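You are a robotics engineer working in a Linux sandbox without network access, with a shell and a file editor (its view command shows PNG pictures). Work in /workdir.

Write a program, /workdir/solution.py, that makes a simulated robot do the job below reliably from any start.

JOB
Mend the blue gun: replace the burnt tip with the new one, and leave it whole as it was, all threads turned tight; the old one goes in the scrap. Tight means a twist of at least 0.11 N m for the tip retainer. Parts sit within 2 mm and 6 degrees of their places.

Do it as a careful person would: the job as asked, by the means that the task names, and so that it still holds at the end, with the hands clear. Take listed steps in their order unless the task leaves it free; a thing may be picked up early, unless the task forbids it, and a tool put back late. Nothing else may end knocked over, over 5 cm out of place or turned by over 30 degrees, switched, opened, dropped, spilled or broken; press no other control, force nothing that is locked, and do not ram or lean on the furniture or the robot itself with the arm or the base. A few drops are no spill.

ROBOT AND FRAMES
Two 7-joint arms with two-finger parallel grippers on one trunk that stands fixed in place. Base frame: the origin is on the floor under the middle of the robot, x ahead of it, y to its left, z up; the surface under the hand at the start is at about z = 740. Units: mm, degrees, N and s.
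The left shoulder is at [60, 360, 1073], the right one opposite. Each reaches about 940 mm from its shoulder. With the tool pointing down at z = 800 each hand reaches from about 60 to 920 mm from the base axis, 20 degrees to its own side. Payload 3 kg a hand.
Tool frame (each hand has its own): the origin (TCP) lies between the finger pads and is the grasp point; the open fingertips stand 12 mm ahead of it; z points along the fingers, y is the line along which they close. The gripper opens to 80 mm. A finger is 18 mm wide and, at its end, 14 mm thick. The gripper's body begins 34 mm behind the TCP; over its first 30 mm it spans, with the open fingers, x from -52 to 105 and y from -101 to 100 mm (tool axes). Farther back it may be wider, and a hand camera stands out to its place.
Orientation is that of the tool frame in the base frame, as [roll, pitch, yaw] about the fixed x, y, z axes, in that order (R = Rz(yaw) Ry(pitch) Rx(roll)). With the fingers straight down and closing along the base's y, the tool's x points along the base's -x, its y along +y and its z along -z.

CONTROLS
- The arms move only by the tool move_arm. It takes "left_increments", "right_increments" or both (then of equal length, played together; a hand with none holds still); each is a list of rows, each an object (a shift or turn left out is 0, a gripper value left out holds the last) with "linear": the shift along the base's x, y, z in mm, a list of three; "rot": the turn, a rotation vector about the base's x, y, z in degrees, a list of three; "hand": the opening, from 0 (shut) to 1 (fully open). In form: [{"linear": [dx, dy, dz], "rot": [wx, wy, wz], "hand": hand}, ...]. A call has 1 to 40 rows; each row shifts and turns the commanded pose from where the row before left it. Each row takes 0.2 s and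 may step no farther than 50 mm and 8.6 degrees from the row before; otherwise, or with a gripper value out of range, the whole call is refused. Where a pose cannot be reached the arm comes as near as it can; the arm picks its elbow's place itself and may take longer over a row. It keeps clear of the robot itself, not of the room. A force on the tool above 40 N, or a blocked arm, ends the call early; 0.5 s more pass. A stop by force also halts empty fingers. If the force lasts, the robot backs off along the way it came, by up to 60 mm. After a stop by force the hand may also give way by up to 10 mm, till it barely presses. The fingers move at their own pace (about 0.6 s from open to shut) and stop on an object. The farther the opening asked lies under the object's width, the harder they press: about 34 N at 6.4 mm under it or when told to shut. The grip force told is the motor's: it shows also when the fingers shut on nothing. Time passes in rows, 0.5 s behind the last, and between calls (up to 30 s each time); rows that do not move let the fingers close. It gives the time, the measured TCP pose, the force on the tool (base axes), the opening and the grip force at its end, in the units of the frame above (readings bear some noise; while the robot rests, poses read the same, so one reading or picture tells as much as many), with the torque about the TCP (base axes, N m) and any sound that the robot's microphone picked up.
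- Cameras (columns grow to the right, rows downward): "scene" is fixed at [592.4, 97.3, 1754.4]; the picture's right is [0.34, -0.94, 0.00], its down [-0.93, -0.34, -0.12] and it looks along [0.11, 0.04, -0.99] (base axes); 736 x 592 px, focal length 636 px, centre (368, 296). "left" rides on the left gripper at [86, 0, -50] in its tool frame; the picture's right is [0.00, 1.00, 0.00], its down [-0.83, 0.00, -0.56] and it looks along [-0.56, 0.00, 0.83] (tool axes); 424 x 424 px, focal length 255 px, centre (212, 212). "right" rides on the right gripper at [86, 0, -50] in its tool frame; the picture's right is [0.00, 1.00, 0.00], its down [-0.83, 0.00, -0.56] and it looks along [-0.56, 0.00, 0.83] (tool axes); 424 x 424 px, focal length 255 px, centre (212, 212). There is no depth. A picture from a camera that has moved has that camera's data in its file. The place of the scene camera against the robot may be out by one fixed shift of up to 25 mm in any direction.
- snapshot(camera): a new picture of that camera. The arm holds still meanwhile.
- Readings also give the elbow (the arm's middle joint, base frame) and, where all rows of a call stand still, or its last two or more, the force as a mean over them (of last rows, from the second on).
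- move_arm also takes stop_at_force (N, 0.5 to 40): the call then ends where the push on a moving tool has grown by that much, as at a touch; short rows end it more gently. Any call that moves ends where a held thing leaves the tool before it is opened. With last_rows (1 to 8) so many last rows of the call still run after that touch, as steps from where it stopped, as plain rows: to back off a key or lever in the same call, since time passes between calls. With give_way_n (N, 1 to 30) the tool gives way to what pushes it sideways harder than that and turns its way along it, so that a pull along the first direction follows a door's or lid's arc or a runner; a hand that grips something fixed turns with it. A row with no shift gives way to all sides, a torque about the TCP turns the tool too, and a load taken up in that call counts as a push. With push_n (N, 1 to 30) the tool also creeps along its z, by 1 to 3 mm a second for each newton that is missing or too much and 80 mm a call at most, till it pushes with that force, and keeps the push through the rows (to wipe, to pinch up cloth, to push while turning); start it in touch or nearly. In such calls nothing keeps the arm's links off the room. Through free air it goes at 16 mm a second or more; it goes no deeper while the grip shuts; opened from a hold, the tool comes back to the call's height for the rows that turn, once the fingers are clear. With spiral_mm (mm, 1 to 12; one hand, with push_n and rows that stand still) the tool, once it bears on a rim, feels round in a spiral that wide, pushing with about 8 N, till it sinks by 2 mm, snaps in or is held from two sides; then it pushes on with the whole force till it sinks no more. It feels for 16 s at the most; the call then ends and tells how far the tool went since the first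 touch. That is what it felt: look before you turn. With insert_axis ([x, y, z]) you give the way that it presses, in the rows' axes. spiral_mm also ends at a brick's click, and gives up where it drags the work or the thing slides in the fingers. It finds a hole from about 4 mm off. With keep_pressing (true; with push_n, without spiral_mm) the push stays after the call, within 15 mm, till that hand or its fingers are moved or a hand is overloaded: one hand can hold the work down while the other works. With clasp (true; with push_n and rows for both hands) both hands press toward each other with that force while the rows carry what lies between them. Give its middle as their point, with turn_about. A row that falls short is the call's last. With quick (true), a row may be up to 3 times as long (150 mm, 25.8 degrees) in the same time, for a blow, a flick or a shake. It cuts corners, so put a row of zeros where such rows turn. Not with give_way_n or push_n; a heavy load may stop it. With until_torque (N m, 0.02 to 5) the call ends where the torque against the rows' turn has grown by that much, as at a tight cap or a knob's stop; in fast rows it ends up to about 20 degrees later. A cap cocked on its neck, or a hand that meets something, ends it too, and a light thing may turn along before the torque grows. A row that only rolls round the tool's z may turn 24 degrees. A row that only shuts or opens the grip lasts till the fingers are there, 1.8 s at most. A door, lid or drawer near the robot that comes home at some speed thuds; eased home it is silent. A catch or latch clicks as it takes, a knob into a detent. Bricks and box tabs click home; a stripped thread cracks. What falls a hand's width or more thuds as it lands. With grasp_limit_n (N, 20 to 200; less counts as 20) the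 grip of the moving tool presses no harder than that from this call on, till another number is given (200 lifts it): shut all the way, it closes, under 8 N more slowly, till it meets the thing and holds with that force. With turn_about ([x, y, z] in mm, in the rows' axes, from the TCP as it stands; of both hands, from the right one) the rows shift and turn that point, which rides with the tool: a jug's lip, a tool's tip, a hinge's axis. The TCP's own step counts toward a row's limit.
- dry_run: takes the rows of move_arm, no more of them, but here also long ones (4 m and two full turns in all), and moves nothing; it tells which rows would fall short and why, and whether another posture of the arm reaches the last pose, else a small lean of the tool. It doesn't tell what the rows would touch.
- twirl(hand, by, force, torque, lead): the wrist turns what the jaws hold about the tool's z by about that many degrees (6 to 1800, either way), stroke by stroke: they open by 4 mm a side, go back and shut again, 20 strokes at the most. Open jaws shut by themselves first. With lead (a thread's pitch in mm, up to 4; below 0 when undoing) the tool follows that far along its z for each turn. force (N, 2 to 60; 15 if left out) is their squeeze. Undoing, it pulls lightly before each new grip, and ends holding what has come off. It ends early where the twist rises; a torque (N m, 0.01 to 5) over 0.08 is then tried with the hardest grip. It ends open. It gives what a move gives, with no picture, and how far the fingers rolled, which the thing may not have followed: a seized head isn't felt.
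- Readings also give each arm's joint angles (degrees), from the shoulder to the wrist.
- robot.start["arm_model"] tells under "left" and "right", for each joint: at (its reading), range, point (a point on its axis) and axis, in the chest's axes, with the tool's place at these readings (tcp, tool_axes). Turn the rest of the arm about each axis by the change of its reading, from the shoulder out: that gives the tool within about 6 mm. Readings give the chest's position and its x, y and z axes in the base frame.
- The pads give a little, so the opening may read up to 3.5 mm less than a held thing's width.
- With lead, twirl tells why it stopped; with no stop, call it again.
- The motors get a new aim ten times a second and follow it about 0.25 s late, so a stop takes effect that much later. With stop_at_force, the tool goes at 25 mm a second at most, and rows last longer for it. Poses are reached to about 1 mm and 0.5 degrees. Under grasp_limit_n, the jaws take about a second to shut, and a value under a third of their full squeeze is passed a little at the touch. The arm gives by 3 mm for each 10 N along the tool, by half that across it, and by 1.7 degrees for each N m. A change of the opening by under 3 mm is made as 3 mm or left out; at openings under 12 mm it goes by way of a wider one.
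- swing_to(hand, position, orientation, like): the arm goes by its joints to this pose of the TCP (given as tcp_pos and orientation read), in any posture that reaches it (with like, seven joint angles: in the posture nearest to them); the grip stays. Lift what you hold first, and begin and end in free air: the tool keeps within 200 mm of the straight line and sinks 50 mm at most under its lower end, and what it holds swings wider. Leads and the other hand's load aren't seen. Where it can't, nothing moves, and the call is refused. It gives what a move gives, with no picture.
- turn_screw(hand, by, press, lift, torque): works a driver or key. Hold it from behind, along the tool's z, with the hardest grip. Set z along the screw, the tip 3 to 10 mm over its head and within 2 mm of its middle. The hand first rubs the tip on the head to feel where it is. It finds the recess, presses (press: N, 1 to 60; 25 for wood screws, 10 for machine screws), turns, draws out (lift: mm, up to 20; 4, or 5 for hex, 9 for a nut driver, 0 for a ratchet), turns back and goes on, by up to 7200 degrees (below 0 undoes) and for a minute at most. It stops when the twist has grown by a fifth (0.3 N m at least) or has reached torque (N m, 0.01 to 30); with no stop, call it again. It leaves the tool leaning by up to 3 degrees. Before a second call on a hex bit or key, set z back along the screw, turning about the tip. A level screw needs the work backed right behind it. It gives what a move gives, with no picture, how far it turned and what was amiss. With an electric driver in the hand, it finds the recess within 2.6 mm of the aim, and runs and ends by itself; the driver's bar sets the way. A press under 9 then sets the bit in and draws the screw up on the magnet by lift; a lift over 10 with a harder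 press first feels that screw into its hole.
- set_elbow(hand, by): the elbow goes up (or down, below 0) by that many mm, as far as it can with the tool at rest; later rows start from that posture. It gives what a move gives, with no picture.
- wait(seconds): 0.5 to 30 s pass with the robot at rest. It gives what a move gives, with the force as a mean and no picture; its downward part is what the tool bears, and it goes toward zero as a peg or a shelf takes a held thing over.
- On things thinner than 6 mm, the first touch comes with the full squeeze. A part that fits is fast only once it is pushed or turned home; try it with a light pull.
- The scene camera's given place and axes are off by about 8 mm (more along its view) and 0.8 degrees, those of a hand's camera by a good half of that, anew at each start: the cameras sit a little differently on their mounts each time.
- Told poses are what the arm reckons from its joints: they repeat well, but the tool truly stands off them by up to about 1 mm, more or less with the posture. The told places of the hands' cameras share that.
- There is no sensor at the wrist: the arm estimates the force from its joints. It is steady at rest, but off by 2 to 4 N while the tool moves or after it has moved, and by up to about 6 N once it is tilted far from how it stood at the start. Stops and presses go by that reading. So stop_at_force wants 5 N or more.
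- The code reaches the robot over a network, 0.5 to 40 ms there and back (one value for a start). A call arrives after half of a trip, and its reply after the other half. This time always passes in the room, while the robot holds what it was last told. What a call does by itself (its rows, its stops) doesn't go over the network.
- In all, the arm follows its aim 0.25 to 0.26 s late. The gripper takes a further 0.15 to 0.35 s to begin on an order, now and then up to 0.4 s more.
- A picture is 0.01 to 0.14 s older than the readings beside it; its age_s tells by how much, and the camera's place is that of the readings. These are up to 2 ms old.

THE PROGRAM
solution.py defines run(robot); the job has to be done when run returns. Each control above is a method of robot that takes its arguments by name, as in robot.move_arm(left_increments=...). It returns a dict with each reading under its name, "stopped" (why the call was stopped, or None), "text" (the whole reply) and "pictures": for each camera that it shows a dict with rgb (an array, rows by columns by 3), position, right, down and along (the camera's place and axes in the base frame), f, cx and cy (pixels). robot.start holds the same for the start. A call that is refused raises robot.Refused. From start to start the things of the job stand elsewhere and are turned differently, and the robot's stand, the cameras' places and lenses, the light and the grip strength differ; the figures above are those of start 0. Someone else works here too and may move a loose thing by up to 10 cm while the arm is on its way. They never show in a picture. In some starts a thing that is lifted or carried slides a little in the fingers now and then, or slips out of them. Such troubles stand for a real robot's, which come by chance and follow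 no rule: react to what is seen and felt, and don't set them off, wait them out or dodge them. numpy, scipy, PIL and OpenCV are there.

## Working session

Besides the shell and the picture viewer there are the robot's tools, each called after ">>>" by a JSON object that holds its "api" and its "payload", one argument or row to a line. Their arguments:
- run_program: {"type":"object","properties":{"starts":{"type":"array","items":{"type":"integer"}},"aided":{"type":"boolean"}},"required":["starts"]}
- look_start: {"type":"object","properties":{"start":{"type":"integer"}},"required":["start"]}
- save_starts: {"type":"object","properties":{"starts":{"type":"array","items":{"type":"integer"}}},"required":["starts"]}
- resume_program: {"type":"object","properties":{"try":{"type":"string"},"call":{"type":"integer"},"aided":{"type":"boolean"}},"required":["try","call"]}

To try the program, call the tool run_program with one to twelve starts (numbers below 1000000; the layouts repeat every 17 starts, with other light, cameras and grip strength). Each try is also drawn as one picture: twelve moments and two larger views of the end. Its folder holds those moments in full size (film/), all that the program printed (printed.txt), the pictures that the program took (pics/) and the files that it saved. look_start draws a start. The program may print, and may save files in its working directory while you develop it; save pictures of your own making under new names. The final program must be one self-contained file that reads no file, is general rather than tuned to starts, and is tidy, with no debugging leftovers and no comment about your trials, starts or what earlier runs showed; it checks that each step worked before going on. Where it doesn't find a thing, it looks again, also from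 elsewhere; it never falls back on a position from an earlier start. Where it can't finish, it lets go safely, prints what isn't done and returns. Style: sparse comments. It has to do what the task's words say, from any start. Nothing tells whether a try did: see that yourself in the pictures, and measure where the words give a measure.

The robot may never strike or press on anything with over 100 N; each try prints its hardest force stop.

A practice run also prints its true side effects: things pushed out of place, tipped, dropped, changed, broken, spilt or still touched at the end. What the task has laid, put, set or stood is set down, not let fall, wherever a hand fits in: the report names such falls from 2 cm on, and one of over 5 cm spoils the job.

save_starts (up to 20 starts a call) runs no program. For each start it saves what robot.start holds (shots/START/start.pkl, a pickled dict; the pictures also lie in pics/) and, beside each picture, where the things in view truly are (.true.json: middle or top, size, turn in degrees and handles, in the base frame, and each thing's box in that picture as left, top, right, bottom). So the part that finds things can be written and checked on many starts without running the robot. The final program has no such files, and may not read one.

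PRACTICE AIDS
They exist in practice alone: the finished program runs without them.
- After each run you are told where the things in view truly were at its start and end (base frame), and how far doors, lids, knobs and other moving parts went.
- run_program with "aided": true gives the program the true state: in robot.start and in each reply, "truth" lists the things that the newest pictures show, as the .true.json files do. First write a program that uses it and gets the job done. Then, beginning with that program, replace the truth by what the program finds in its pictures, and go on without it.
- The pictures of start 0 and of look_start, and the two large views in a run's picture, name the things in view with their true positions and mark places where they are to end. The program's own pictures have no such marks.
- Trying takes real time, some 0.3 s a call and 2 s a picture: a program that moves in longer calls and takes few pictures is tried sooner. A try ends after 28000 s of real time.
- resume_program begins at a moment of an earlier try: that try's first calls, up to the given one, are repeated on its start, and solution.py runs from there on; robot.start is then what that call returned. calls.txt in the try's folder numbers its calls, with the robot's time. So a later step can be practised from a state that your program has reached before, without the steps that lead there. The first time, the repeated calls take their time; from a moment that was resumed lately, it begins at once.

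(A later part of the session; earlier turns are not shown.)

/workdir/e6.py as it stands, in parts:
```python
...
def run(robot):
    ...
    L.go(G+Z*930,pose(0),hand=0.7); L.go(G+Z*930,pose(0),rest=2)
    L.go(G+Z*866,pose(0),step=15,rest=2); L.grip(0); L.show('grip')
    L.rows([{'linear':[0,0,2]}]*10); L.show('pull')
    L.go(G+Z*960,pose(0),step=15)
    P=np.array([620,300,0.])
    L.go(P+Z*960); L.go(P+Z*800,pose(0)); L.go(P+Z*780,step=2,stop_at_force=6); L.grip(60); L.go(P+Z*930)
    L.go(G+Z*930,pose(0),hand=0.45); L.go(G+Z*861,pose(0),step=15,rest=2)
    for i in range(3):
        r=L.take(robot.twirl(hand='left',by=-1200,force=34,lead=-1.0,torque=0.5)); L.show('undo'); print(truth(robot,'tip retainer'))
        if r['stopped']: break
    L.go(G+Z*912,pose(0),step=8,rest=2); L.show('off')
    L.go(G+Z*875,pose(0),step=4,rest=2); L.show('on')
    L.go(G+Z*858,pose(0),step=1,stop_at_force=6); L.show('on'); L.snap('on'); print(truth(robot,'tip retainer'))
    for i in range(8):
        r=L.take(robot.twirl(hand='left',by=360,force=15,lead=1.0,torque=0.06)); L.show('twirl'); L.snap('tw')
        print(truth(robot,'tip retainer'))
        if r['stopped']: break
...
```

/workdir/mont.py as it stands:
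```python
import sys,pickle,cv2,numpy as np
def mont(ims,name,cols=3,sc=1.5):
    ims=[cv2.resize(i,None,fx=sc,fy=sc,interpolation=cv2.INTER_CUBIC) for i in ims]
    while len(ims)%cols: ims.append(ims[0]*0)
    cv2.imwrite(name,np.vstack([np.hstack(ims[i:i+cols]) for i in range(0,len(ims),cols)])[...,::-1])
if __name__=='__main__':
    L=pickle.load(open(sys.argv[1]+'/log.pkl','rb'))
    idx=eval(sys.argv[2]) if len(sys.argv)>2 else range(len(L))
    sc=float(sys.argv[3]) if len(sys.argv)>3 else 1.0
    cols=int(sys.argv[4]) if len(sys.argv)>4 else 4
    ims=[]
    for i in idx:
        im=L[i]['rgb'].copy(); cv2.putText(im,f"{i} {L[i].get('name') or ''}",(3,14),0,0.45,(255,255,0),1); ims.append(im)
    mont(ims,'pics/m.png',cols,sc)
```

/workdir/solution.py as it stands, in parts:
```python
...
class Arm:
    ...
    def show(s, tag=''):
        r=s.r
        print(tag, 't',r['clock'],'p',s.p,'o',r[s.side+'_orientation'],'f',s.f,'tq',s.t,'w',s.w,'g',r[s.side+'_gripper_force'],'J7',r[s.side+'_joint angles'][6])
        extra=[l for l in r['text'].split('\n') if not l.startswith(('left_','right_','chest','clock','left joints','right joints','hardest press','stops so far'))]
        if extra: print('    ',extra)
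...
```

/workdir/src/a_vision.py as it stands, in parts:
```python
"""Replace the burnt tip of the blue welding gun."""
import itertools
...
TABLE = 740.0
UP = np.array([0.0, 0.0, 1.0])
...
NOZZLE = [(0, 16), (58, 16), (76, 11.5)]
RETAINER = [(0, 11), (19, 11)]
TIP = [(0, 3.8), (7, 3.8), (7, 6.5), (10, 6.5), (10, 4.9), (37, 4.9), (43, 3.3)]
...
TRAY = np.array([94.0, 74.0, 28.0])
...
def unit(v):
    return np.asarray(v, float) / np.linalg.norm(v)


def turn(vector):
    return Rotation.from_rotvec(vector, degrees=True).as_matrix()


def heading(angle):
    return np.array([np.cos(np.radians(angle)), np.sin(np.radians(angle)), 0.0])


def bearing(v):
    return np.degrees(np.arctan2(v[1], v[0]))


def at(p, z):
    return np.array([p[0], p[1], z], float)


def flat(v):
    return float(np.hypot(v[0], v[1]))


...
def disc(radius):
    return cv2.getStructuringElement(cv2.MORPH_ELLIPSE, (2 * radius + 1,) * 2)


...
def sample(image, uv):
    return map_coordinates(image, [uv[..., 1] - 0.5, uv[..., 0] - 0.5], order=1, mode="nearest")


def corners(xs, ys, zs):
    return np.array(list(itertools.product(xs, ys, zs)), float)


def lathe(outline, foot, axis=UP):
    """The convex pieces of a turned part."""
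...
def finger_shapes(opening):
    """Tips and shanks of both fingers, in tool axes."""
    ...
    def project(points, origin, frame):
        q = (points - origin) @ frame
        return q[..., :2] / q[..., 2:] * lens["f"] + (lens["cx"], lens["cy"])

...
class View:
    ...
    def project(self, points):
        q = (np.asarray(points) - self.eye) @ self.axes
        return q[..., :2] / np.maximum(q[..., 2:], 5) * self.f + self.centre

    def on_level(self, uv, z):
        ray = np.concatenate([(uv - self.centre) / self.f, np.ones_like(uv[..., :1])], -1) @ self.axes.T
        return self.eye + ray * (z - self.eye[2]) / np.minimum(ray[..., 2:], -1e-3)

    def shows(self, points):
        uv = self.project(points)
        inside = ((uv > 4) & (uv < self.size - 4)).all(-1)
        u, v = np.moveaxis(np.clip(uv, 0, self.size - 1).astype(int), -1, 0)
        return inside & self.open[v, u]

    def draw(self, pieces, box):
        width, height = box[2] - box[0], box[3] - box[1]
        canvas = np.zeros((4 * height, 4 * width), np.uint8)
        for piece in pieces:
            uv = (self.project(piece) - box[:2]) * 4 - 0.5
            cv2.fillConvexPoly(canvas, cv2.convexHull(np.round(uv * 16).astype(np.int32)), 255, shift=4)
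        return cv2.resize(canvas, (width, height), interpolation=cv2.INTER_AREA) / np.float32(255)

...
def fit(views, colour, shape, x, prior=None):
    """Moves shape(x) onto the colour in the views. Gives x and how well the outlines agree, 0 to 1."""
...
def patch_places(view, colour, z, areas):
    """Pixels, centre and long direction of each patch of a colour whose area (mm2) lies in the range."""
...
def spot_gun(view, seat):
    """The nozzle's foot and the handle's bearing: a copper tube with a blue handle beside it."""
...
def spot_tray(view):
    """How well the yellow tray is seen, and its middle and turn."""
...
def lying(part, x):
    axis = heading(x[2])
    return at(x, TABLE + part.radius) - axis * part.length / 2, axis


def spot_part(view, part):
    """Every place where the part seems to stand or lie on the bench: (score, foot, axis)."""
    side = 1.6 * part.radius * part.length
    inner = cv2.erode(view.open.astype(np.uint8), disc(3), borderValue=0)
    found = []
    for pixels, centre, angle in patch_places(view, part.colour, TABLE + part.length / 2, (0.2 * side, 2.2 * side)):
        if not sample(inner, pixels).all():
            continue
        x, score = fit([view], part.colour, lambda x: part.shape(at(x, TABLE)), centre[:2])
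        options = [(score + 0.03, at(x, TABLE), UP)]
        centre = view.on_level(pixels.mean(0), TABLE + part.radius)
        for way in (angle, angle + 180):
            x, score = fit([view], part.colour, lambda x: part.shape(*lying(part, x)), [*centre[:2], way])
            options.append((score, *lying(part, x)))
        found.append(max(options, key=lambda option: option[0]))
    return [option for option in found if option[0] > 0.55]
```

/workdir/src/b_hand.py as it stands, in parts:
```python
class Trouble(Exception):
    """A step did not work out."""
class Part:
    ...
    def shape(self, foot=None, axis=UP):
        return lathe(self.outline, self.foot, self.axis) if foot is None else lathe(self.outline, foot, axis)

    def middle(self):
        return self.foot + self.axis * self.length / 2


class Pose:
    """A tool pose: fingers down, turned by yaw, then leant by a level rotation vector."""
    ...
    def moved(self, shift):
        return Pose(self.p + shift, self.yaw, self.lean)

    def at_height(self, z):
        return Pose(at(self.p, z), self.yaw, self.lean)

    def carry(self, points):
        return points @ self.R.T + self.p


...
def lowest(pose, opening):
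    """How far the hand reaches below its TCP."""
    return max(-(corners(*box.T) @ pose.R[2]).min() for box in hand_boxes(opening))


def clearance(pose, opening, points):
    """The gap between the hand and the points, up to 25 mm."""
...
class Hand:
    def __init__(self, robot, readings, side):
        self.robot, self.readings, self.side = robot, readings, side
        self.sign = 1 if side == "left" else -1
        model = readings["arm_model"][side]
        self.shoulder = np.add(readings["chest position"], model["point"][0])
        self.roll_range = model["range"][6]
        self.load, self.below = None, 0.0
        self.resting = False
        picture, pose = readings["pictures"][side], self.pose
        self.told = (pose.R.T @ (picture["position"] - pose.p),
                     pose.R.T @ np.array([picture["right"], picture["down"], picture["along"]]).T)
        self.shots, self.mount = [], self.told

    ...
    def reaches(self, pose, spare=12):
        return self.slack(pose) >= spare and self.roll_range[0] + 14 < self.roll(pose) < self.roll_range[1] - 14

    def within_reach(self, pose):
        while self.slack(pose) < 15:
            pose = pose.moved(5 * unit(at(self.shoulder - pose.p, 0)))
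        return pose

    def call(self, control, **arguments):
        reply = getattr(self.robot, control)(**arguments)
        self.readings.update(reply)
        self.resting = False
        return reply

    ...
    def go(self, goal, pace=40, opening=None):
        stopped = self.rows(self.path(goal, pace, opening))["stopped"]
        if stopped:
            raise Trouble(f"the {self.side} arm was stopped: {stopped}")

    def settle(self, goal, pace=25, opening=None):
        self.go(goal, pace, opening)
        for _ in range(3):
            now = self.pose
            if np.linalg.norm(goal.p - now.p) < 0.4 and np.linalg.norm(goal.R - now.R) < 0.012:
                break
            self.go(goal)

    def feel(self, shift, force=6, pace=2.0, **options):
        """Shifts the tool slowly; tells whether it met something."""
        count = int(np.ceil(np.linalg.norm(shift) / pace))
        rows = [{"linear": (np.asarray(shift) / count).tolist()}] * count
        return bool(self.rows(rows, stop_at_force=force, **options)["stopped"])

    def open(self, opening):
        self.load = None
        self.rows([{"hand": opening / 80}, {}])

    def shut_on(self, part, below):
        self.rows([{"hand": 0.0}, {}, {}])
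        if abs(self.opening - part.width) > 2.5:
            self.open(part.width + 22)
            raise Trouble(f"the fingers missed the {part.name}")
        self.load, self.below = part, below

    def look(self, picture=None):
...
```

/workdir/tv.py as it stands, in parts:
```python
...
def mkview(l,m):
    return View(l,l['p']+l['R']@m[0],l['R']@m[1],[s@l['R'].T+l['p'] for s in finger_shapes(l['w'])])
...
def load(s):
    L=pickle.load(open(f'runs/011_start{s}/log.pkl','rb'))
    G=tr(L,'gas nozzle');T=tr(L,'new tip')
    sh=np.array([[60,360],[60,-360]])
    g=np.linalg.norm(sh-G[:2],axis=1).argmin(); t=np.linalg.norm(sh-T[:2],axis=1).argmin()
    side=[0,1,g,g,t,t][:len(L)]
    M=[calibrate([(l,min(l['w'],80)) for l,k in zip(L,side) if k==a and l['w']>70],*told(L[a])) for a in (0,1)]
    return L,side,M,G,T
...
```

```bash
cd /workdir && python3 - <<'E'
s=open('src/a_vision.py').read()
s=s[:s.index("def spot_part")]+'''def rest_fits(views, part, middle, angles):
    """The part fitted standing, and lying along each angle: (score, foot, axis), best first."""
    lift = (99, 99, 0.3 if len(views) > 1 else 0.001)
    x, score = fit(views, part.colour, part.shape, at(middle, TABLE), lift)
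    options = [(score + 0.02, x, UP)]
    low = views[0].on_level(views[0].project(middle), TABLE + part.radius)
    for angle in angles:
        x, score = fit(views, part.colour, lambda x: part.shape(*lying(part, x)), [*low[:2], angle])
        options.append((score, *lying(part, x)))
    return sorted(options, key=lambda option: -option[0])


def spot_part(view, part):
    """Every place where the part seems to be on the bench: (score, middle, long direction)."""
    side = 1.6 * part.radius * part.length
    inner = cv2.erode(view.open.astype(np.uint8), disc(3), borderValue=0)
    found = []
    for pixels, centre, angle in patch_places(view, part.colour, TABLE + part.length / 2, (0.2 * side, 2.2 * side)):
        if sample(inner, pixels).all():
            score = rest_fits([view], part, centre, (angle, angle + 180))[0][0]
            if score > 0.6:
                found.append((score, centre, angle))
    return found


def clutter(views, centre, span, apart=()):
    """Bench points round the centre, and which of them no view shows as bare."""
    steps = np.arange(-span, span + 1, 4.0)
    points = corners(centre[0] + steps, centre[1] + steps, [TABLE])
    seen, bare = np.zeros((2, len(points)), bool)
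    for view in views:
        shown, uv = view.shows(points), view.project(points)
        own = cv2.dilate(view.draw(apart, (0, 0, *view.size)), disc(9)) > 0.1
        seen |= shown
        bare |= shown & (sample((view.bare() | own).astype(np.float32), uv) > 0.5)
    return points, seen & ~bare, seen
'''
open('src/a_vision.py','w').write(s)
E
cat > src/c_job.py <<'E'


HOVER = 930.0
STUD = 856.0
TWIST = 0.2


def block(xs, ys, zs):
    return corners(*(np.linspace(a, b, int((b - a) / 7) + 2) for a, b in (xs, ys, zs)))


def column(foot, radius, top):
    return np.vstack([piece for z in np.linspace(foot[2], top, int((top - foot[2]) / 12) + 2)[1:]
                      for piece in lathe([(-6, radius), (0, radius)], at(foot, z))])


class Job:
    def __init__(self, robot):
        self.robot, self.readings = robot, dict(robot.start)
        self.hands = [Hand(robot, self.readings, side) for side in ("left", "right")]
        self.nozzle = Part("nozzle", NOZZLE, "copper", 31.9, 48, 818, "gun")
        self.retainer = Part("retainer", RETAINER, "brass", 20.8, 16, 847, "gun")
        self.old = Part("burnt tip", TIP, "burnt", 9, 35, 848, "gun")
        self.new = Part("new tip", TIP, "copper", 9, 35, 848, None)
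        self.parts = [self.nozzle, self.retainer, self.old, self.new]
        self.gun = self.handle = self.tray = self.worker = None
        self.rise = 0.0  # how much higher the worker sees the gun than it is taken to be
        self.overview = []

    # ---- the room

    def other(self, hand):
        return self.hands[hand is self.hands[0]]

    def obstacles(self, apart=None):
        along = turn(UP * self.handle)
        body = np.vstack([block((-12, 215), (-22, 22), (TABLE, TABLE + 58)),
                          block((-26, 150), (-34, 34), (TABLE, TABLE + 8)),
                          block((215, 285), (-12, 12), (TABLE, TABLE + 42))])
        clouds = [body @ along.T + at(self.gun, 0),
                  column(at(self.gun, TABLE), 17, 842), column(at(self.gun, 842), 9, STUD)]
        for part in self.parts:
            if part is not apart and part.place in ("gun", "bench"):
                if part.axis[2] > 0.5:
                    foot = at(self.gun, part.seat) if part.place == "gun" else part.foot
                    clouds.append(column(foot, part.radius, foot[2] + part.length))
                else:
                    clouds += part.shape()
        if self.tray is not None:
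            box = block((-47, 47), (-37, 37), (TABLE + 4, TABLE + TRAY[2]))
            walls = box[(abs(box[:, 0]) > 46) | (abs(box[:, 1]) > 36)]
            clouds.append(walls @ turn(UP * self.tray[2]).T + at(self.tray, 0))
            back = max(self.tray[0] + 60, self.gun[0] + 200)
            clouds.append(block((back, back), (-500, 500), (TABLE, TABLE + 250)))
        return np.vstack(clouds)

    def use(self, hand):
        """Makes room for this hand."""
        self.retire(self.other(hand))
        return hand

    def retire(self, hand):
        if not hand.resting:
            self.travel(hand, Pose(hand.shoulder + [380, hand.sign * 130, 10], 0), 80 if not hand.load else None)
            hand.resting = True

    def travel(self, hand, goal, opening=None):
        """Up, across above everything on the bench, and down."""
        now = hand.pose
        if flat(goal.p - now.p) > 4 or abs(goal.yaw - now.yaw) + np.linalg.norm(goal.lean - now.lean) > 4:
            hang = max(lowest(now, 80), lowest(goal, 80), hand.below if hand.load else 0)
            safe = self.nozzle.seat + self.nozzle.length + 15 + hang
            if now.p[2] < safe - 3:
                hand.go(now.at_height(safe), 30)
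            hand.go(goal.at_height(max(safe, goal.p[2])), 42, opening)
            if goal.p[2] >= safe:
                return
        hand.go(goal, 30, opening)

    def look_from(self, hand, p, yaw, opening=None):
        self.travel(hand, hand.within_reach(Pose(p, yaw)), opening)
        hand.rows([{}])
        return hand.look()

    def lookouts(self, centre):
        """Views of the bench, from near the centre first."""
        for dx, dy, yaw in ((-70, 0, 0), (0, 0, 70), (0, 0, -70), (-90, 220, 0), (-90, -220, 0), (-200, 0, 0),
                            (60, 0, 180), (-90, 420, 0), (-90, -420, 0)):
            p = at(centre, 1020) + [dx, dy, 0]
            free = [hand for hand in self.hands if not hand.load]
            hand = self.use(min(free, key=lambda h: flat(p - h.shoulder) + 120 * h.resting))
            if not hand.reaches(Pose(p, yaw), -999):
                yaw -= 360 * np.sign(yaw)
            if hand.reaches(Pose(p, yaw), -999):
                yield self.look_from(hand, p, yaw, 80)

    # ---- finding things

    def survey(self):
        first = [hand.look(self.robot.start["pictures"][hand.side]) for hand in self.hands]
        for view in itertools.chain(first, self.lookouts(np.mean([hand.pose.p for hand in self.hands], 0) + [150, 0, 0])):
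            found = spot_gun(view, self.nozzle.seat)
            if found:
                break
        else:
            raise Trouble("the gun was not found")
        self.gun, self.handle = found
        for hand in sorted(self.hands, key=lambda h: -h.sign * (self.gun[1] - h.pose.p[1])):
            self.overview.append(self.look_from(hand, at(self.gun, 1040) + [-130, hand.sign * 170 - 40, 0], 0))
        score, tray = max((spot_tray(view) for view in self.overview), key=lambda option: option[0])
        if score > 0.84:
            self.tray = tray
        else:
            self.find_tray(self.gun + [100, 0, 0])
        self.find(self.new, self.gun, self.overview)
        self.worker = max(self.hands, key=self.merit)

    def merit(self, hand):
        slack = hand.slack(Pose(at(self.gun, 880)))
        if slack < 15:
            return slack - 100
        return (min(slack, 60) / 100 + hand.reaches(Pose(at(self.new.foot, TABLE + self.new.grip), 0))
                + (self.plan_scrap(hand, self.old.grip) is not None))

    def find_tray(self, near):
        for view in self.lookouts(near):
            score, tray = spot_tray(view)
            if score > 0.84:
                self.tray = tray
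                return
        raise Trouble("the scrap tray was not found")

    def sighting(self, view, part, near, within):
        """The likeliest place of the part in this view, other known parts aside."""
        others = [at(self.gun, z) for z in range(820, 900, 10)]
        others += [p.middle() for p in self.parts if p is not part and p.place in ("bench", "scrap")]
        found = [(score - flat(middle - near) / 1000, middle, angle) for score, middle, angle in spot_part(view, part)
                 if flat(middle - near) < within
                 and np.linalg.norm(view.project(others) - view.project(middle), axis=1).min() > 9]
        return max(found, key=lambda option: option[0], default=None)

    def find(self, part, near, views=()):
        """Looks about for a part whose place is not known."""
        found = [self.sighting(view, part, near, 400) for view in views]
        best = max(filter(None, found), key=lambda option: option[0], default=None)
        looks = self.lookouts(near)
        while best is None:
            view = next(looks, None)
            if view is None:
                raise Trouble(f"the {part.name} was not found")
            best = self.sighting(view, part, near, 600)
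        part.place, part.foot, part.axis = "bench", at(best[1], TABLE), UP

    def locate(self, hand, part):
        """Measures a loose part from two sides. Gives the views."""
        views, sights = [], []
        for yaw in (-70 * hand.sign, 0, 60 * hand.sign, -130 * hand.sign):
            view = self.look_from(hand, at(part.middle(), HOVER), yaw, 80)
            sight = self.sighting(view, part, part.middle(), 150)
            if sight is None:
                continue
            if flat(sight[1] - part.middle()) > 30:
                part.foot = part.foot + at(sight[1] - part.middle(), 0)
                raise Trouble(f"the {part.name} is not where it was")
            views.append(view)
            sights.append(sight)
            if len(views) == 2:
                angles = [sights[0][2] + a for a in (0, 90, 180, 270)]
                score, foot, axis = rest_fits(views, part, sights[0][1], angles)[0]
                if score < 0.62:
                    raise Trouble(f"the {part.name} is not seen clearly")
                part.foot, part.axis = foot, axis
                return views
        part.place = None
        raise Trouble(f"the {part.name} is gone")

    def measure_gun(self):
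        hand = self.use(self.worker)
        for _ in range(3):
            views = [self.look_from(hand, at(self.gun, HOVER + 5), yaw, 80) for yaw in (-80 * hand.sign, 0)]
            foot, score = fit(views, "copper", self.nozzle.shape, self.gun)
            moved, self.gun, self.rise = flat(foot - self.gun), at(foot, self.nozzle.seat), foot[2] - self.nozzle.seat
            if score > 0.75 and moved < 8:
                return
        raise Trouble("the nozzle is not seen clearly")

    def height_on_gun(self, part):
        """How far above its seat the part is seen, or None if it is not there."""
        view = self.look_from(self.worker, at(self.gun, HOVER + 5), 0)
        seat = at(self.gun, part.seat + self.rise)
        x, score = fit([view], part.colour, lambda x: part.shape(seat + UP * x[0]), [0])
        return x[0] if score > 0.55 else None

    def check_hold(self, hand):
        """Sees how far the held part now hangs below the fingers."""
        part, view, pose = hand.load, hand.look(), hand.pose
        view.open[:] = True
        axis = -pose.R[:, 2]
        colour, outline = ("copper", TIP[:4]) if part is self.old else (part.colour, part.outline)
        fits = [fit([view], colour, lambda x: lathe(outline, pose.p - axis * x[0], axis), [hand.below + d])
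                for d in (0, 8)]
        x, score = max(fits, key=lambda option: option[1])
        if score > 0.5:
            hand.below = x[0]
        return view

    # ---- taking

    def take(self, part, hand):
        """Gets the part into a hand, this one if it reaches. Gives the hand that has it."""
        if part.place == "gun":
            self.take_off(self.use(self.worker), part)
            return self.worker
        if part.place is None:
            self.find(part, part.foot)
        if not hand.reaches(Pose(at(part.middle(), TABLE + part.grip), 0)):
            hand = max(self.hands, key=lambda h: h.slack(Pose(at(part.middle(), TABLE + part.grip), 0)))
        self.pick_up(self.use(hand), part)
        return hand

    def lower_round(self, hand, pose, part):
        """Brings the open fingers down round a part."""
        if hand.feel(pose.p - hand.pose.p, 9, 5):
            hand.feel(UP * 3, 20)
            if hand.feel(pose.p - hand.pose.p, 12, 2):
                raise Trouble(f"the fingers met something beside the {part.name}")
        hand.settle(pose)

    def take_off(self, hand, part):
        pose = Pose(at(self.gun, part.seat + part.grip), 0)
        self.travel(hand, pose.at_height(HOVER), part.width + 20)
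        hand.settle(pose.at_height(910))
        self.lower_round(hand, pose, part)
        hand.shut_on(part, part.grip)
        if part is self.retainer:
            self.unscrew(hand)
        elif part is self.nozzle:
            hand.rows([{"linear": [0, 0, 2.0]}] * 12)
            if hand.pose.p[2] < pose.p[2] + 15:
                hand.open(part.width + 20)
                raise Trouble("the nozzle does not come off")
        part.place = "hand"
        top = STUD if part is self.old else self.old.seat + self.old.length
        if hand.feel(UP * (top + 6 + hand.below - hand.pose.p[2]), 15, 4):
            hand.open(part.width + 20)
            part.place = "gun"
            raise Trouble(f"the {part.name} is still caught on the gun")

    def unscrew(self, hand):
        hand.load = None
        for _ in range(5):
            stopped = hand.call("twirl", hand=hand.side, by=-1400, force=34, lead=-1.0, torque=0.8)["stopped"]
            if stopped and "come off" in stopped and abs(hand.opening - self.retainer.width) < 2.5:
                hand.load = self.retainer
                return
        raise Trouble("the retainer does not come off")

    def best_yaw(self, hand, p, opening, points, spare=12):
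        """The turn of the hand that leaves it most room at p, and that room."""
        options = [(clearance(pose, opening, points), pose) for yaw in range(-120, 121, 15)
                   for pose in [Pose(p, yaw)] if hand.reaches(pose, spare)]
        return max(options, key=lambda o: min(o[0], 14) - abs(o[1].yaw) / 60, default=(-1, None))

    def surroundings(self, views, part):
        points, taken, _ = clutter(views, part.middle(), 70, part.shape())
        local = (points - at(self.gun, TABLE)) @ turn(UP * self.handle)
        loose = points[taken & ((local[:, 0] < -32) | (local[:, 0] > 220) | (abs(local[:, 1]) > 42))]
        return np.vstack([self.obstacles(part), loose + UP * 8, loose + UP * 30])

    def pick_up(self, hand, part):
        views = self.locate(hand, part)
        if part.axis[2] < 0.5:
            raise Trouble(f"the {part.name} is lying")
        opening = part.width + 16
        gap, pose = self.best_yaw(hand, part.foot + UP * part.grip, opening, self.surroundings(views, part), 4)
        if gap < 1:
            raise Trouble(f"there is no room to take the {part.name}")
        self.travel(hand, pose.at_height(HOVER), opening)
        hand.settle(pose.at_height(TABLE + part.length + 26))
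        close = hand.look()
        foot, score = fit([close], part.colour, lambda x: part.shape(at(x, part.foot[2])), part.foot[:2])
        if score < 0.55 or flat(foot - part.foot[:2]) > 4:
            raise Trouble(f"the {part.name} is not where it was")
        part.foot = fit(views + [close], part.colour, part.shape, part.foot, (99, 99, 1))[0]
        pose = Pose(at(part.foot, TABLE + part.grip), pose.yaw)
        hand.settle(pose.at_height(hand.pose.p[2]))
        self.lower_round(hand, pose, part)
        hand.shut_on(part, part.grip)
        part.place = "hand"

    # ---- putting down

    def free_spot(self, part, hands, extra):
        """The handiest bare place to stand a part, clear of all that is still to be fetched."""
        points, taken, seen = clutter(self.overview, self.gun, 320)
        for view in extra:
            _, now_taken, now_seen = clutter([view], self.gun, 320)
            taken = np.where(now_seen, now_taken, taken)
        side = int(round(np.sqrt(len(points))))
        room = 4 * cv2.distanceTransform((seen & ~taken).reshape(side, side).astype(np.uint8), cv2.DIST_L2, 5).ravel()
        cost = np.linalg.norm(points - at(self.gun, TABLE), axis=1) + 4 * np.maximum(75 - room, 0)
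        cost += 3 * np.maximum(points[:, 0] - self.gun[0] + 60, 0)
        for other in self.parts:
            if other is not part and other.place == "bench":
                apart = 150 if self.nozzle in (part, other) else 75
                cost += 8 * np.maximum(apart - np.linalg.norm(points - at(other.middle(), TABLE), axis=1), 0)
        obstacles = self.obstacles(part)
        for k in np.argsort(np.where(room > 40, cost, np.inf))[:int((room > 40).sum()):5]:
            p = points[k] + UP * part.grip
            if all(h.reaches(Pose(p), 25) for h in hands) and clearance(Pose(p), part.width + 20, obstacles) > 15:
                return points[k]
        raise Trouble(f"there is no free place for the {part.name}")

    def park(self, hand, hands=None):
        part, extra = hand.load, []
        for _ in range(4):
            spot = self.free_spot(part, hands or [hand], extra)
            self.travel(hand, Pose(at(spot, 912 + hand.below), 0))
            view = self.check_hold(hand)
            view.open = cv2.dilate(view.draw(self.held_shapes(hand), (0, 0, *view.size)), disc(6)) < 0.05
            if clutter([view], spot, 28)[1].sum() < 8:
                break
            extra.append(view)
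        hand.settle(Pose(at(spot, TABLE + hand.below + 14), 0), 30)
        for force in (6, 9):
            hand.feel(at(spot, TABLE + hand.below - 5) - hand.pose.p, force, 1.5)
            if hand.pose.p[2] < TABLE + hand.below + 3:
                break
            self.check_hold(hand)
        part.place, part.foot, part.axis = "bench", at(hand.pose.p, TABLE), UP
        hand.open(part.width + 20)
        hand.go(hand.pose.moved(UP * 50), 20)

    def held_shapes(self, hand):
        pose = hand.pose
        return ([pose.carry(piece) for piece in finger_shapes(hand.opening)]
                + hand.load.shape(pose.p + pose.R[:, 2] * hand.below, -pose.R[:, 2]))

    def plan_scrap(self, hand, below):
        """The most upright pose that brings the held tip's foot to the tray's floor."""
        points = self.obstacles(self.old)
        points = points[(points[:, 2] < STUD + 1) | (points[:, 0] > self.gun[0] + 20)]
        out = bearing(at(self.tray, 0) - hand.shoulder)
        best = (np.inf, None)
        for lean, short in itertools.product(range(0, 31, 5), (0, 10)):
            floor = at(self.tray, TABLE + 4) - heading(out) * short
            for swing, roll in itertools.product((0, -20, 20) if lean else [0], range(-180, 106, 30)):
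                pose = Pose(floor, out + hand.sign * roll, -lean * heading(out + swing + 90))
                pose = pose.moved(-pose.R[:, 2] * below)
                cost = lean + short + abs(roll) / 30 + abs(swing) / 10
                if cost < best[0] and hand.reaches(pose, 10):
                    gap = clearance(pose, 24, points)
                    if gap > 7 and lowest(pose, 24) < 0.7 * below:
                        best = min(best, (cost + 2 * max(14 - gap, 0), pose), key=lambda option: option[0])
        return best[1]

    def scrap(self, hand):
        for _ in range(3):
            pose = self.plan_scrap(hand, hand.below)
            if pose is None:
                raise Trouble("the scrap tray is out of reach")
            self.travel(hand, pose.at_height(HOVER))
            score, tray = spot_tray(self.check_hold(hand))
            if score < 0.8:
                self.retire(hand)
                self.find_tray(self.tray)
                self.use(hand)
                continue
            moved, self.tray = flat(tray - self.tray), tray
            if moved < 8:
                break
        else:
            raise Trouble("the scrap tray is not seen clearly")
        pose = self.plan_scrap(hand, hand.below) or pose
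        self.travel(hand, pose.moved(UP * 12))
        hand.feel(-UP * 15, 6, 2)
        part = hand.load
        hand.open(24)
        part.place, part.foot = "scrap", at(self.tray, TABLE)
        hand.go(hand.pose.at_height(860), 25)
        hand.look()

    # ---- building up

    def set_on(self, hand, top, depth, force):
        """Lowers the held part along the gun's axis till its foot is at that height or it jams."""
        pose = Pose(at(self.gun, top + 10 + hand.below), 0)
        self.travel(hand, pose.moved([0, 30 * hand.sign, 12]))
        self.check_hold(hand)
        pose = pose.at_height(top + 10 + hand.below)
        hand.go(pose.moved(UP * 4))
        hand.settle(pose)
        for attempt in range(4):
            far = hand.pose.p[2] - hand.below - depth
            if far > 14:
                hand.feel(-UP * (far - 8), force + 2, 3)
                far = hand.pose.p[2] - hand.below - depth
            hand.feel(-UP * (far + 6), force + attempt, 1.5)
            if hand.pose.p[2] - hand.below < depth + 2.5:
                return True
            if attempt:
                hand.rows([{}] * 2, push_n=8, spiral_mm=3)
            self.check_hold(hand)
            if hand.pose.p[2] - hand.below < depth + 2.5:
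                return True
        hand.go(pose, 10)
        return False

    def let_go_on_gun(self, hand, part):
        hand.open(part.width + 20)
        part.place, part.axis = "gun", UP
        hand.go(hand.pose.at_height(912), 20)

    def seat_tip(self, hand):
        part = hand.load
        if not self.set_on(hand, STUD, part.seat, 6):
            raise Trouble("the new tip does not go in")
        self.let_go_on_gun(hand, part)
        self.confirm(part, 2.5)

    def confirm(self, part, limit):
        high = self.height_on_gun(part)
        if high is None:
            part.place, part.foot = None, at(self.gun, TABLE)
        if high is None or high > limit:
            raise Trouble(f"the {part.name} is not seated")

    def screw_on(self, hand):
        part = hand.load
        if not self.set_on(hand, self.new.seat + self.new.length, part.seat + 3, 6):
            raise Trouble("the retainer does not go on")
        hand.load, part.place, part.axis = None, "gun", UP
        turned, tight = 0, 0
        for _ in range(7):
            reply = hand.call("twirl", hand=hand.side, by=90 if tight else 1400, force=25, lead=1.0, torque=TWIST)
            turned += reply["fingers rolled"]
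            tight = tight + 1 if "rose" in (reply["stopped"] or "") else 0
            if tight == 2 or turned > 3000:
                break
        self.let_go_on_gun(hand, part)
        if tight < 2:
            raise Trouble("the retainer does not tighten")
        self.confirm(part, 2.0)

    def click_on(self, hand):
        part = hand.load
        if not self.set_on(hand, self.new.seat + self.new.length, part.seat + 10, 6):
            raise Trouble("the nozzle does not go on")
        for _ in range(3):
            reply = hand.rows([{}] * 12, push_n=30)
            if "click" in reply["text"] or hand.pose.p[2] - hand.below < part.seat + 0.7:
                break
        self.let_go_on_gun(hand, part)
        self.confirm(part, 1.5)

    # ---- the job

    def bring(self, part, put):
        """Takes a part and puts it; starts afresh from what is seen when a step fails."""
        for attempt in range(12):
            try:
                wanted = self.worker
                if put == self.scrap and self.plan_scrap(wanted, part.grip) is None:
                    wanted = self.other(wanted)
                hand = next((h for h in self.hands if h.load is part), None) or self.take(part, wanted)
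                if hand is wanted:
                    put(self.use(hand))
                    return
                self.park(self.use(hand), self.hands)
            except Trouble as trouble:
                print(f"Trying again: {trouble}.")
                if put == self.park and part.place is None:
                    self.find(part, part.foot)
                    return
        raise Trouble(f"the {part.name} could not be brought to its place")

    def run(self):
        steps = [("take the nozzle off", self.nozzle, self.park),
                 ("unscrew the retainer", self.retainer, self.park),
                 ("put the burnt tip in the scrap", self.old, self.scrap),
                 ("seat the new tip", self.new, self.seat_tip),
                 ("screw the retainer tight", self.retainer, self.screw_on),
                 ("click the nozzle on", self.nozzle, self.click_on)]
        try:
            self.survey()
            self.measure_gun()
            while steps:
                self.bring(*steps[0][1:])
                steps.pop(0)
            print("The gun is mended.")
        except (Trouble, self.robot.Refused) as trouble:
            print(f"Stopping: {trouble}. Not done: " + ", ".join(step[0] for step in steps) + ".")
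        self.leave()

    def leave(self):
        for hand in self.hands:
            for action in ((self.park,) if hand.load else ()) + (self.retire,):
                try:
                    action(hand)
                except (Trouble, self.robot.Refused) as trouble:
                    print(f"While clearing the hands: {trouble}.")


def run(robot):
    Job(robot).run()
E
cat > src/z_dbg.py <<'E'


# ---------------- practice logging (not part of the final program)
import pickle as _pk, sys as _sys, time as _time
np.set_printoptions(precision=1, suppress=True, linewidth=220)
_LOG = []; _J = [None]; _TRUTH = {}
def _who():
    f = _sys._getframe(2); names = []
    while f:
        n = f.f_code.co_name
        if n in Job.__dict__ and n not in ('run', 'bring', 'travel', 'use', 'look_from'): names.append(n)
        f = f.f_back
    return '/'.join(names[1::-1])
_call = Hand.call; _N = [0]
def _dcall(self, control, **a):
    r = _call(self, control, **a); _N[0] += 1
    s = self.side
    rows = a.get(s + '_increments')
    opt = {k: v for k, v in a.items() if 'increments' not in k and k != 'hand'}
    extra = [l for l in r['text'].split('\n') if not l.startswith(('left_', 'right_', 'chest', 'clock', 'left joints', 'right joints', 'hardest press', 'stops so far'))]
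    P = self.pose
    print(f"#{_N[0]} {r['clock']:6.1f} {s[0].upper()} {_who():28s} {control[:5]} n{len(rows or [])} {opt or ''} p{P.p} yaw{P.yaw:.1f} lean{P.lean[:2]} f{np.array(r[s + '_wrist_force'])} w{r[s + '_opening']} J7 {r[s + '_joint angles'][6]:.0f}", *[e[:150] for e in extra])
    return r
Hand.call = _dcall
_look = Hand.look
def _dlook(self, picture=None):
    truth = None
    if picture is None:
        r = self.robot.snapshot(camera=self.side); picture = r['pictures'][self.side]; truth = r.get('truth'); _N[0] += 1
    v = _look(self, picture); P = self.pose
    _LOG.append(dict(picture, rgb=cv2.imencode('.png', picture['rgb'])[1], p=P.p, R=P.R, w=self.opening, name=_who(), truth=truth, mount=self.mount, side=self.side, t=self.readings['clock'], load=self.load and self.load.name, below=self.below))
    with open('log.pkl', 'ab') as f: _pk.dump(_LOG[-1], f)
    line = f"   PIC {len(_LOG) - 1} {_who()}"
    for t in truth or []:
        if t['name'] in ('gas nozzle', 'tip retainer', 'burnt tip', 'new tip', 'scrap', 'tip holder'):
            now = (tuple(t.get('centre', t.get('top'))), t.get('tilt'))
            if _TRUTH.get(t['name']) != now: line += f" | {t['name']} {now[0]} tilt {now[1]} yaw {t['yaw']}"
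            _TRUTH[t['name']] = now
    print(line)
    return v
Hand.look = _dlook
def _wrap(name, show):
    f = getattr(Job, name)
    def g(self, *a, **k):
        r = f(self, *a, **k)
        print('   >>', name, show(self, a, r))
        return r
    setattr(Job, name, g)
_wrap('survey', lambda j, a, r: (j.gun, round(j.handle), j.tray, j.new.foot, j.worker.side))
_wrap('measure_gun', lambda j, a, r: (np.round(j.gun, 2).tolist(), round(j.rise, 2)))
_wrap('locate', lambda j, a, r: (a[1].name, a[1].foot, a[1].axis))
_wrap('height_on_gun', lambda j, a, r: (a[0].name, r))
_wrap('check_hold', lambda j, a, r: (a[0].load.name, round(a[0].below, 1)))
_wrap('free_spot', lambda j, a, r: r)
_wrap('find', lambda j, a, r: (a[0].name, a[0].foot))
E
cat > mk.sh <<'E'
#!/bin/bash
cd /workdir
cat src/a_vision.py src/b_hand.py src/c_job.py > final.py
if [ "$1" = "final" ]; then cp final.py solution.py; else cat final.py src/z_dbg.py $1 > solution.py; fi
python3 -m py_compile solution.py && python3 -m pyflakes final.py 2>/dev/null; wc -l solution.py
E
chmod +x mk.sh && ./mk.sh
```

```text
1091 solution.py
```

```bash
cd /workdir && cat > tplan.py <<'E'
import pickle,time,numpy as np,json
from final import *
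import final
from tv import load,mkview,S
np.set_printoptions(precision=0,suppress=True,linewidth=200)
class Rb:
    def __init__(s,d): s.start=d
for s in range(17):
    d=pickle.load(open(f'shots/{s}/start.pkl','rb')); th={}
    for c in ['scene','left','right']:
        for t in json.load(open(f'shots/{s}/pics/000_{c}.true.json'))['things']: th[t['name']]=t
    j=Job(Rb(d)); first=[h.look(d['pictures'][h.side]) for h in j.hands]
    g=[spot_gun(v,818) for v in first]
    j.gun=at(th['gas nozzle']['centre'],818); j.handle=90; j.tray=np.r_[th['scrap']['top'][:2],th['scrap']['yaw']]
    j.new.place='bench'; j.new.foot=at(th['new tip']['centre'],740)
    t0=time.time(); j.worker=max(j.hands,key=j.merit)
    j.nozzle.place=j.retainer.place=j.old.place=None
    out=[]
    for h in j.hands:
        p=j.plan_scrap(h,35); out.append(p and (round(np.linalg.norm(p.lean)),round(h.roll(p)),round(clearance(p,24,j.obstacles(j.old))),round(flat(p.p+p.R[:,2]*35-j.tray))))
    by=[(lambda r:(round(r[0]),r[1] and r[1].yaw))(j.best_yaw(h,j.new.foot+UP*35,25,j.obstacles(j.new),4)) for h in j.hands]
    sp=[]
    m=[q for q in S if q%17==s]
    if m:
        L,side,M,G,T=load(m[0]); j.overview=[mkview(L[k],M[k]) for k in (0,1)]
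        for p in (j.nozzle,j.retainer):
            p.foot=j.free_spot(p,[j.worker],[]); p.place='bench'; sp.append(p.foot[:2])
        sp.append(j.free_spot(j.old,j.hands,[])[:2])
    print(s,[x and (x[0]-j.gun)[:2] for x in g],j.worker.side,'scrap',out,'tip',j.new.foot[:2],by,sp,round(time.time()-t0,1))
E
python3 tplan.py 2>&1 | sed 's/array//g'
```

```text
0 [([0., 4.]), ([-2., -5.])] left scrap [None, None] tip [644. 131.] [(23, 0.0), (23, 0.0)] [([602., -14.]), ([618., 254.]), ([590., 182.])] 1.1
1 [([2., 1.]), ([1., 0.])] left scrap [None, None] tip [ 652. -103.] [(25, 0.0), (25, 0.0)] [([618.,  78.]), ([614., 230.]), ([586., -70.])] 1.1
2 [([1., 1.]), None] right scrap [None, (20, 32, 11, 0)] tip [ 643. -163.] [(25, 0.0), (25, 0.0)] [([664., -12.]), ([ 704., -252.]), ([656., 136.])] 1.1
3 [([ 2., -1.]), ([ 1., -0.])] right scrap [None, (10, 31, 15, 0)] tip [640.  70.] [(25, 0.0), (25, 0.0)] [([ 614., -230.]), ([598., -14.]), ([614., 150.])] 1.1
4 [([1., 3.]), ([ 1., -1.])] left scrap [(15, -180, 13, 0), (15, 32, 8, 10)] tip [715.  11.] [(12, 45.0), (12, 45.0)] [([614., 158.]), ([666., -66.]), ([ 606., -126.])] 1.2
5 [None, ([2., 0.])] right scrap [None, (5, -30, 9, 0)] tip [ 683. -113.] [(2, -15.0), (2, -15.0)] [([ 646., -294.]), ([ 606., -146.]), ([610., -62.])] 1.3
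6 [([ 2., -0.]), ([-1., -1.])] right scrap [None, (15, 32, 15, 0)] tip [620.  32.] [(25, 0.0), (25, 0.0)] [] 0.2
7 [([2., 1.]), None] left scrap [None, (15, 32, 13, 0)] tip [664.  -6.] [(16, 0.0), (16, 0.0)] [([614., 138.]), ([610., -66.]), ([678., -98.])] 1.1
8 [([2., 0.]), ([-0., -2.])] left scrap [None, None] tip [788. -58.] [(-1, None), (25, 0.0)] [([618., 114.]), ([606., -38.]), ([ 642., -106.])] 1.4
9 [([0., 2.]), ([3., 0.])] right scrap [None, (20, 32, 12, 0)] tip [652. -39.] [(14, -15.0), (14, -15.0)] [] 0.2
10 [([-1.,  3.]), None] left scrap [(20, 32, 10, 0), None] tip [ 807. -149.] [(-1, None), (25, 0.0)] [([618., 118.]), ([618., 270.]), ([ 622., -114.])] 1.3
11 [([0., 1.]), ([-2.,  1.])] right scrap [None, None] tip [659. -90.] [(21, 0.0), (21, 0.0)] [] 0.5
12 [([1., 5.]), None] right scrap [None, (20, 0, 14, 0)] tip [ 579. -163.] [(25, 0.0), (25, 0.0)] [([618., -18.]), ([ 658., -210.]), ([638., 130.])] 1.0
13 [([1., 1.]), None] left scrap [None, (20, 0, 12, 0)] tip [ 796. -157.] [(-1, None), (25, 0.0)] [([618.,  90.]), ([618., 242.]), ([594., -66.])] 1.3
14 [([2., 2.]), ([0., 1.])] right scrap [None, (5, 0, 17, 0)] tip [ 596. -179.] [(25, 0.0), (25, 0.0)] [] 0.1
15 [([ 1., -2.]), ([ 0., -1.])] right scrap [None, None] tip [ 810. -205.] [(-1, None), (25, 0.0)] [([622.,  40.]), ([598., 188.]), ([ 590., -204.])] 1.1
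16 [([-0.,  1.]), ([ 1., -2.])] left scrap [(20, 0, 11, 0), (15, 0, 9, 0)] tip [759. -66.] [(-1, None), (17, 0.0)] [] 0.2
```

```bash
cd /workdir && cat > tplan2.py <<'E'
import pickle,time,numpy as np,json
from final import *
np.set_printoptions(precision=0,suppress=True,linewidth=200)
class Rb:
    def __init__(s,d): s.start=d
for s in (0,1,8,11,15):
    d=pickle.load(open(f'shots/{s}/start.pkl','rb')); th={}
    for c in ['scene','left','right']:
        for t in json.load(open(f'shots/{s}/pics/000_{c}.true.json'))['things']: th[t['name']]=t
    j=Job(Rb(d))
    j.gun=at(th['gas nozzle']['centre'],818); j.handle=90; tray=np.r_[th['scrap']['top'][:2],th['scrap']['yaw']]
    j.nozzle.place=j.retainer.place=j.old.place=None
    G=j.obstacles(); j.tray=tray; A=j.obstacles()[len(G):]; W=A[A[:,2]<769]; W=W[W[:,0]<W[:,0].max()-.1]; B=A[A[:,0]>A[:,0].max()-.1]
    for hand in j.hands:
        out=bearing(at(tray,0)-hand.shoulder); rows=[]
        for lean,short,roll in itertools.product(range(15,41,5),(0,10),range(-180,106,30)):
            pose=Pose(at(tray,744)-heading(out)*short,out+hand.sign*roll,-lean*heading(out+90)); pose=pose.moved(-pose.R[:,2]*35)
            if hand.reaches(pose,8): rows.append((lean,short,roll,round(hand.slack(pose)),round(clearance(pose,20,G)),round(clearance(pose,20,W)),round(clearance(pose,20,B)),round(lowest(pose,20))))
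        rows=[r for r in rows if r[4]>5]
        print(s,hand.side,rows[:9])
E
python3 tplan2.py
```

```text
0 left [(30, 10, -180, 10, 25, 0, 9, 14), (30, 10, -60, 10, 17, 0, 10, 22), (30, 10, 0, 10, 9, 0, 25, 22), (35, 0, -180, 10, 16, 2, 9, 14), (35, 0, -60, 10, 11, 0, 9, 29), (35, 0, 0, 10, 12, 2, 25, 32), (35, 10, -180, 19, 9, 0, 18, 14), (35, 10, -60, 19, 8, 0, 18, 29), (35, 10, 0, 19, 8, 0, 25, 32)]
0 right [(25, 10, -180, 17, 25, 2, 0, 14), (25, 10, -150, 17, 25, 0, 0, 18), (25, 10, -120, 17, 25, 0, 6, 21), (25, 10, -90, 17, 25, 0, 4, 20), (25, 10, -60, 17, 25, 0, 3, 21), (25, 10, -30, 17, 25, 0, 9, 18), (25, 10, 0, 17, 25, 2, 25, 14), (25, 10, 30, 17, 25, 0, 25, 18), (25, 10, 60, 17, 25, 0, 25, 21)]
1 left [(40, 10, -180, 10, 7, 0, 25, 14), (40, 10, -60, 10, 21, 0, 25, 37), (40, 10, -30, 10, 9, 0, 25, 38), (40, 10, 0, 10, 7, 0, 25, 42)]
1 right [(20, 10, -180, 11, 25, 0, 0, 13), (20, 10, -150, 11, 25, 5, 0, 17), (20, 10, -120, 11, 25, 2, 0, 19), (20, 10, -90, 11, 25, 0, 0, 19), (20, 10, -60, 11, 25, 0, 0, 19), (20, 10, -30, 11, 25, 0, 5, 17), (20, 10, 0, 11, 25, 0, 25, 13), (20, 10, 30, 11, 25, 5, 25, 17), (20, 10, 60, 11, 25, 2, 16, 19)]
8 left [(15, 10, -180, 9, 25, 10, 0, 13), (15, 10, -150, 9, 25, 0, 0, 16), (15, 10, -120, 9, 17, 0, 2, 17), (15, 10, 60, 9, 16, 0, 5, 17), (20, 0, -180, 14, 25, 15, 0, 13), (20, 0, -150, 14, 25, 4, 0, 17), (20, 0, -120, 14, 13, 2, 0, 19), (20, 0, 60, 14, 13, 2, 3, 19), (20, 10, -180, 24, 25, 7, 0, 13)]
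8 right []
11 left [(20, 10, -150, 14, 21, 5, 0, 17), (25, 0, -150, 17, 22, 6, 0, 18), (25, 10, -150, 27, 13, 2, 8, 18), (30, 0, -150, 28, 14, 4, 7, 20), (30, 10, -150, 38, 6, 0, 16, 20)]
11 right []
15 left [(35, 10, -180, 12, 6, 0, 18, 14)]
15 right [(25, 10, -180, 10, 8, 0, 0, 14), (25, 10, -150, 10, 25, 1, 0, 18), (25, 10, -120, 10, 25, 0, 7, 21), (25, 10, -90, 10, 25, 0, 4, 20), (25, 10, -60, 10, 14, 0, 3, 21), (25, 10, -30, 10, 9, 0, 9, 18), (25, 10, 0, 10, 8, 0, 25, 14), (25, 10, 30, 10, 25, 1, 25, 18), (25, 10, 90, 10, 20, 0, 4, 20)]
```

```bash
cd /workdir && cat > tv6.py <<'E'
from tv import *
np.set_printoptions(precision=0,suppress=True,linewidth=200)
sift=cv2.SIFT_create(contrastThreshold=0.02)
ims=[]
for s in S:
    L,side,M,G,T=load(s); vs=[mkview(l,M[k]) for l,k in zip(L,side)]
    F=[]
    for l in L[:3]:
        g=cv2.cvtColor(cv2.resize(l['rgb'],None,fx=2,fy=2,interpolation=cv2.INTER_CUBIC),cv2.COLOR_RGB2GRAY)
        k,d=sift.detectAndCompute(g,None); F.append(((np.array([q.pt for q in k])+0.25)/2,d))
    P=[]
    for i,j in ((0,1),(0,2),(1,2)):
        for a,b in cv2.BFMatcher().knnMatch(F[i][1],F[j][1],k=2):
            if a.distance>0.75*b.distance: continue
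            r1=unit(vs[i].on_level(F[i][0][a.queryIdx],0)-vs[i].eye); r2=unit(vs[j].on_level(F[j][0][a.trainIdx],0)-vs[j].eye)
            t=np.linalg.lstsq(np.c_[r1,-r2],vs[j].eye-vs[i].eye,rcond=None)[0]
            p1,p2=vs[i].eye+r1*t[0],vs[j].eye+r2*t[1]
            if np.linalg.norm(p1-p2)<3 and 940<p1[0]<1200 and p1[2]>750 and abs(p1[1]-G[1]+50)<200: P.append(p1)
    P=np.array(P)
    if len(P)>5:
        r=least_squares(lambda x:P[:,0]-x[0]-x[1]*(P[:,1]-G[1])-x[2]*(P[:,2]-740),[1000,0,.3],loss='cauchy',f_scale=3); print(s,len(P),'foot x - gun',round(r.x[0]-G[0]),'dx/dy',r.x[1].round(2),'dx/dz',r.x[2].round(2), 'zmax',P[:,2].max().round())
    pts,tk,sn=clutter(vs[:2],G,320); n=int(len(pts)**.5)
    im=np.zeros((n,n,3),np.uint8); im[sn.reshape(n,n)]=200; im[tk.reshape(n,n)]=(200,0,0); im[80+56]=(0,0,255); ims.append(im[::-1,::-1])
mont(ims,'pics/m.png',4,2.5)
E
python3 tv6.py
```

```text
102 58 foot x - gun 265 dx/dy 0.01 dx/dz 0.61 zmax 909.0
103 76 foot x - gun 248 dx/dy 0.03 dx/dz 0.6 zmax 912.0
104 91 foot x - gun 257 dx/dy -0.13 dx/dz 0.58 zmax 908.0
105 125 foot x - gun 255 dx/dy -0.01 dx/dz 0.57 zmax 919.0
106 35 foot x - gun 267 dx/dy 0.09 dx/dz 0.58 zmax 900.0
107 89 foot x - gun 278 dx/dy 0.0 dx/dz 0.56 zmax 916.0
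109 76 foot x - gun 259 dx/dy 0.01 dx/dz 0.57 zmax 913.0
110 93 foot x - gun 250 dx/dy -0.1 dx/dz 0.58 zmax 918.0
112 48 foot x - gun 231 dx/dy 0.02 dx/dz 0.6 zmax 922.0
114 51 foot x - gun 278 dx/dy -0.06 dx/dz 0.57 zmax 898.0
115 61 foot x - gun 214 dx/dy 0.0 dx/dz 0.58 zmax 918.0
117 30 foot x - gun 240 dx/dy -0.1 dx/dz 0.59 zmax 896.0
```

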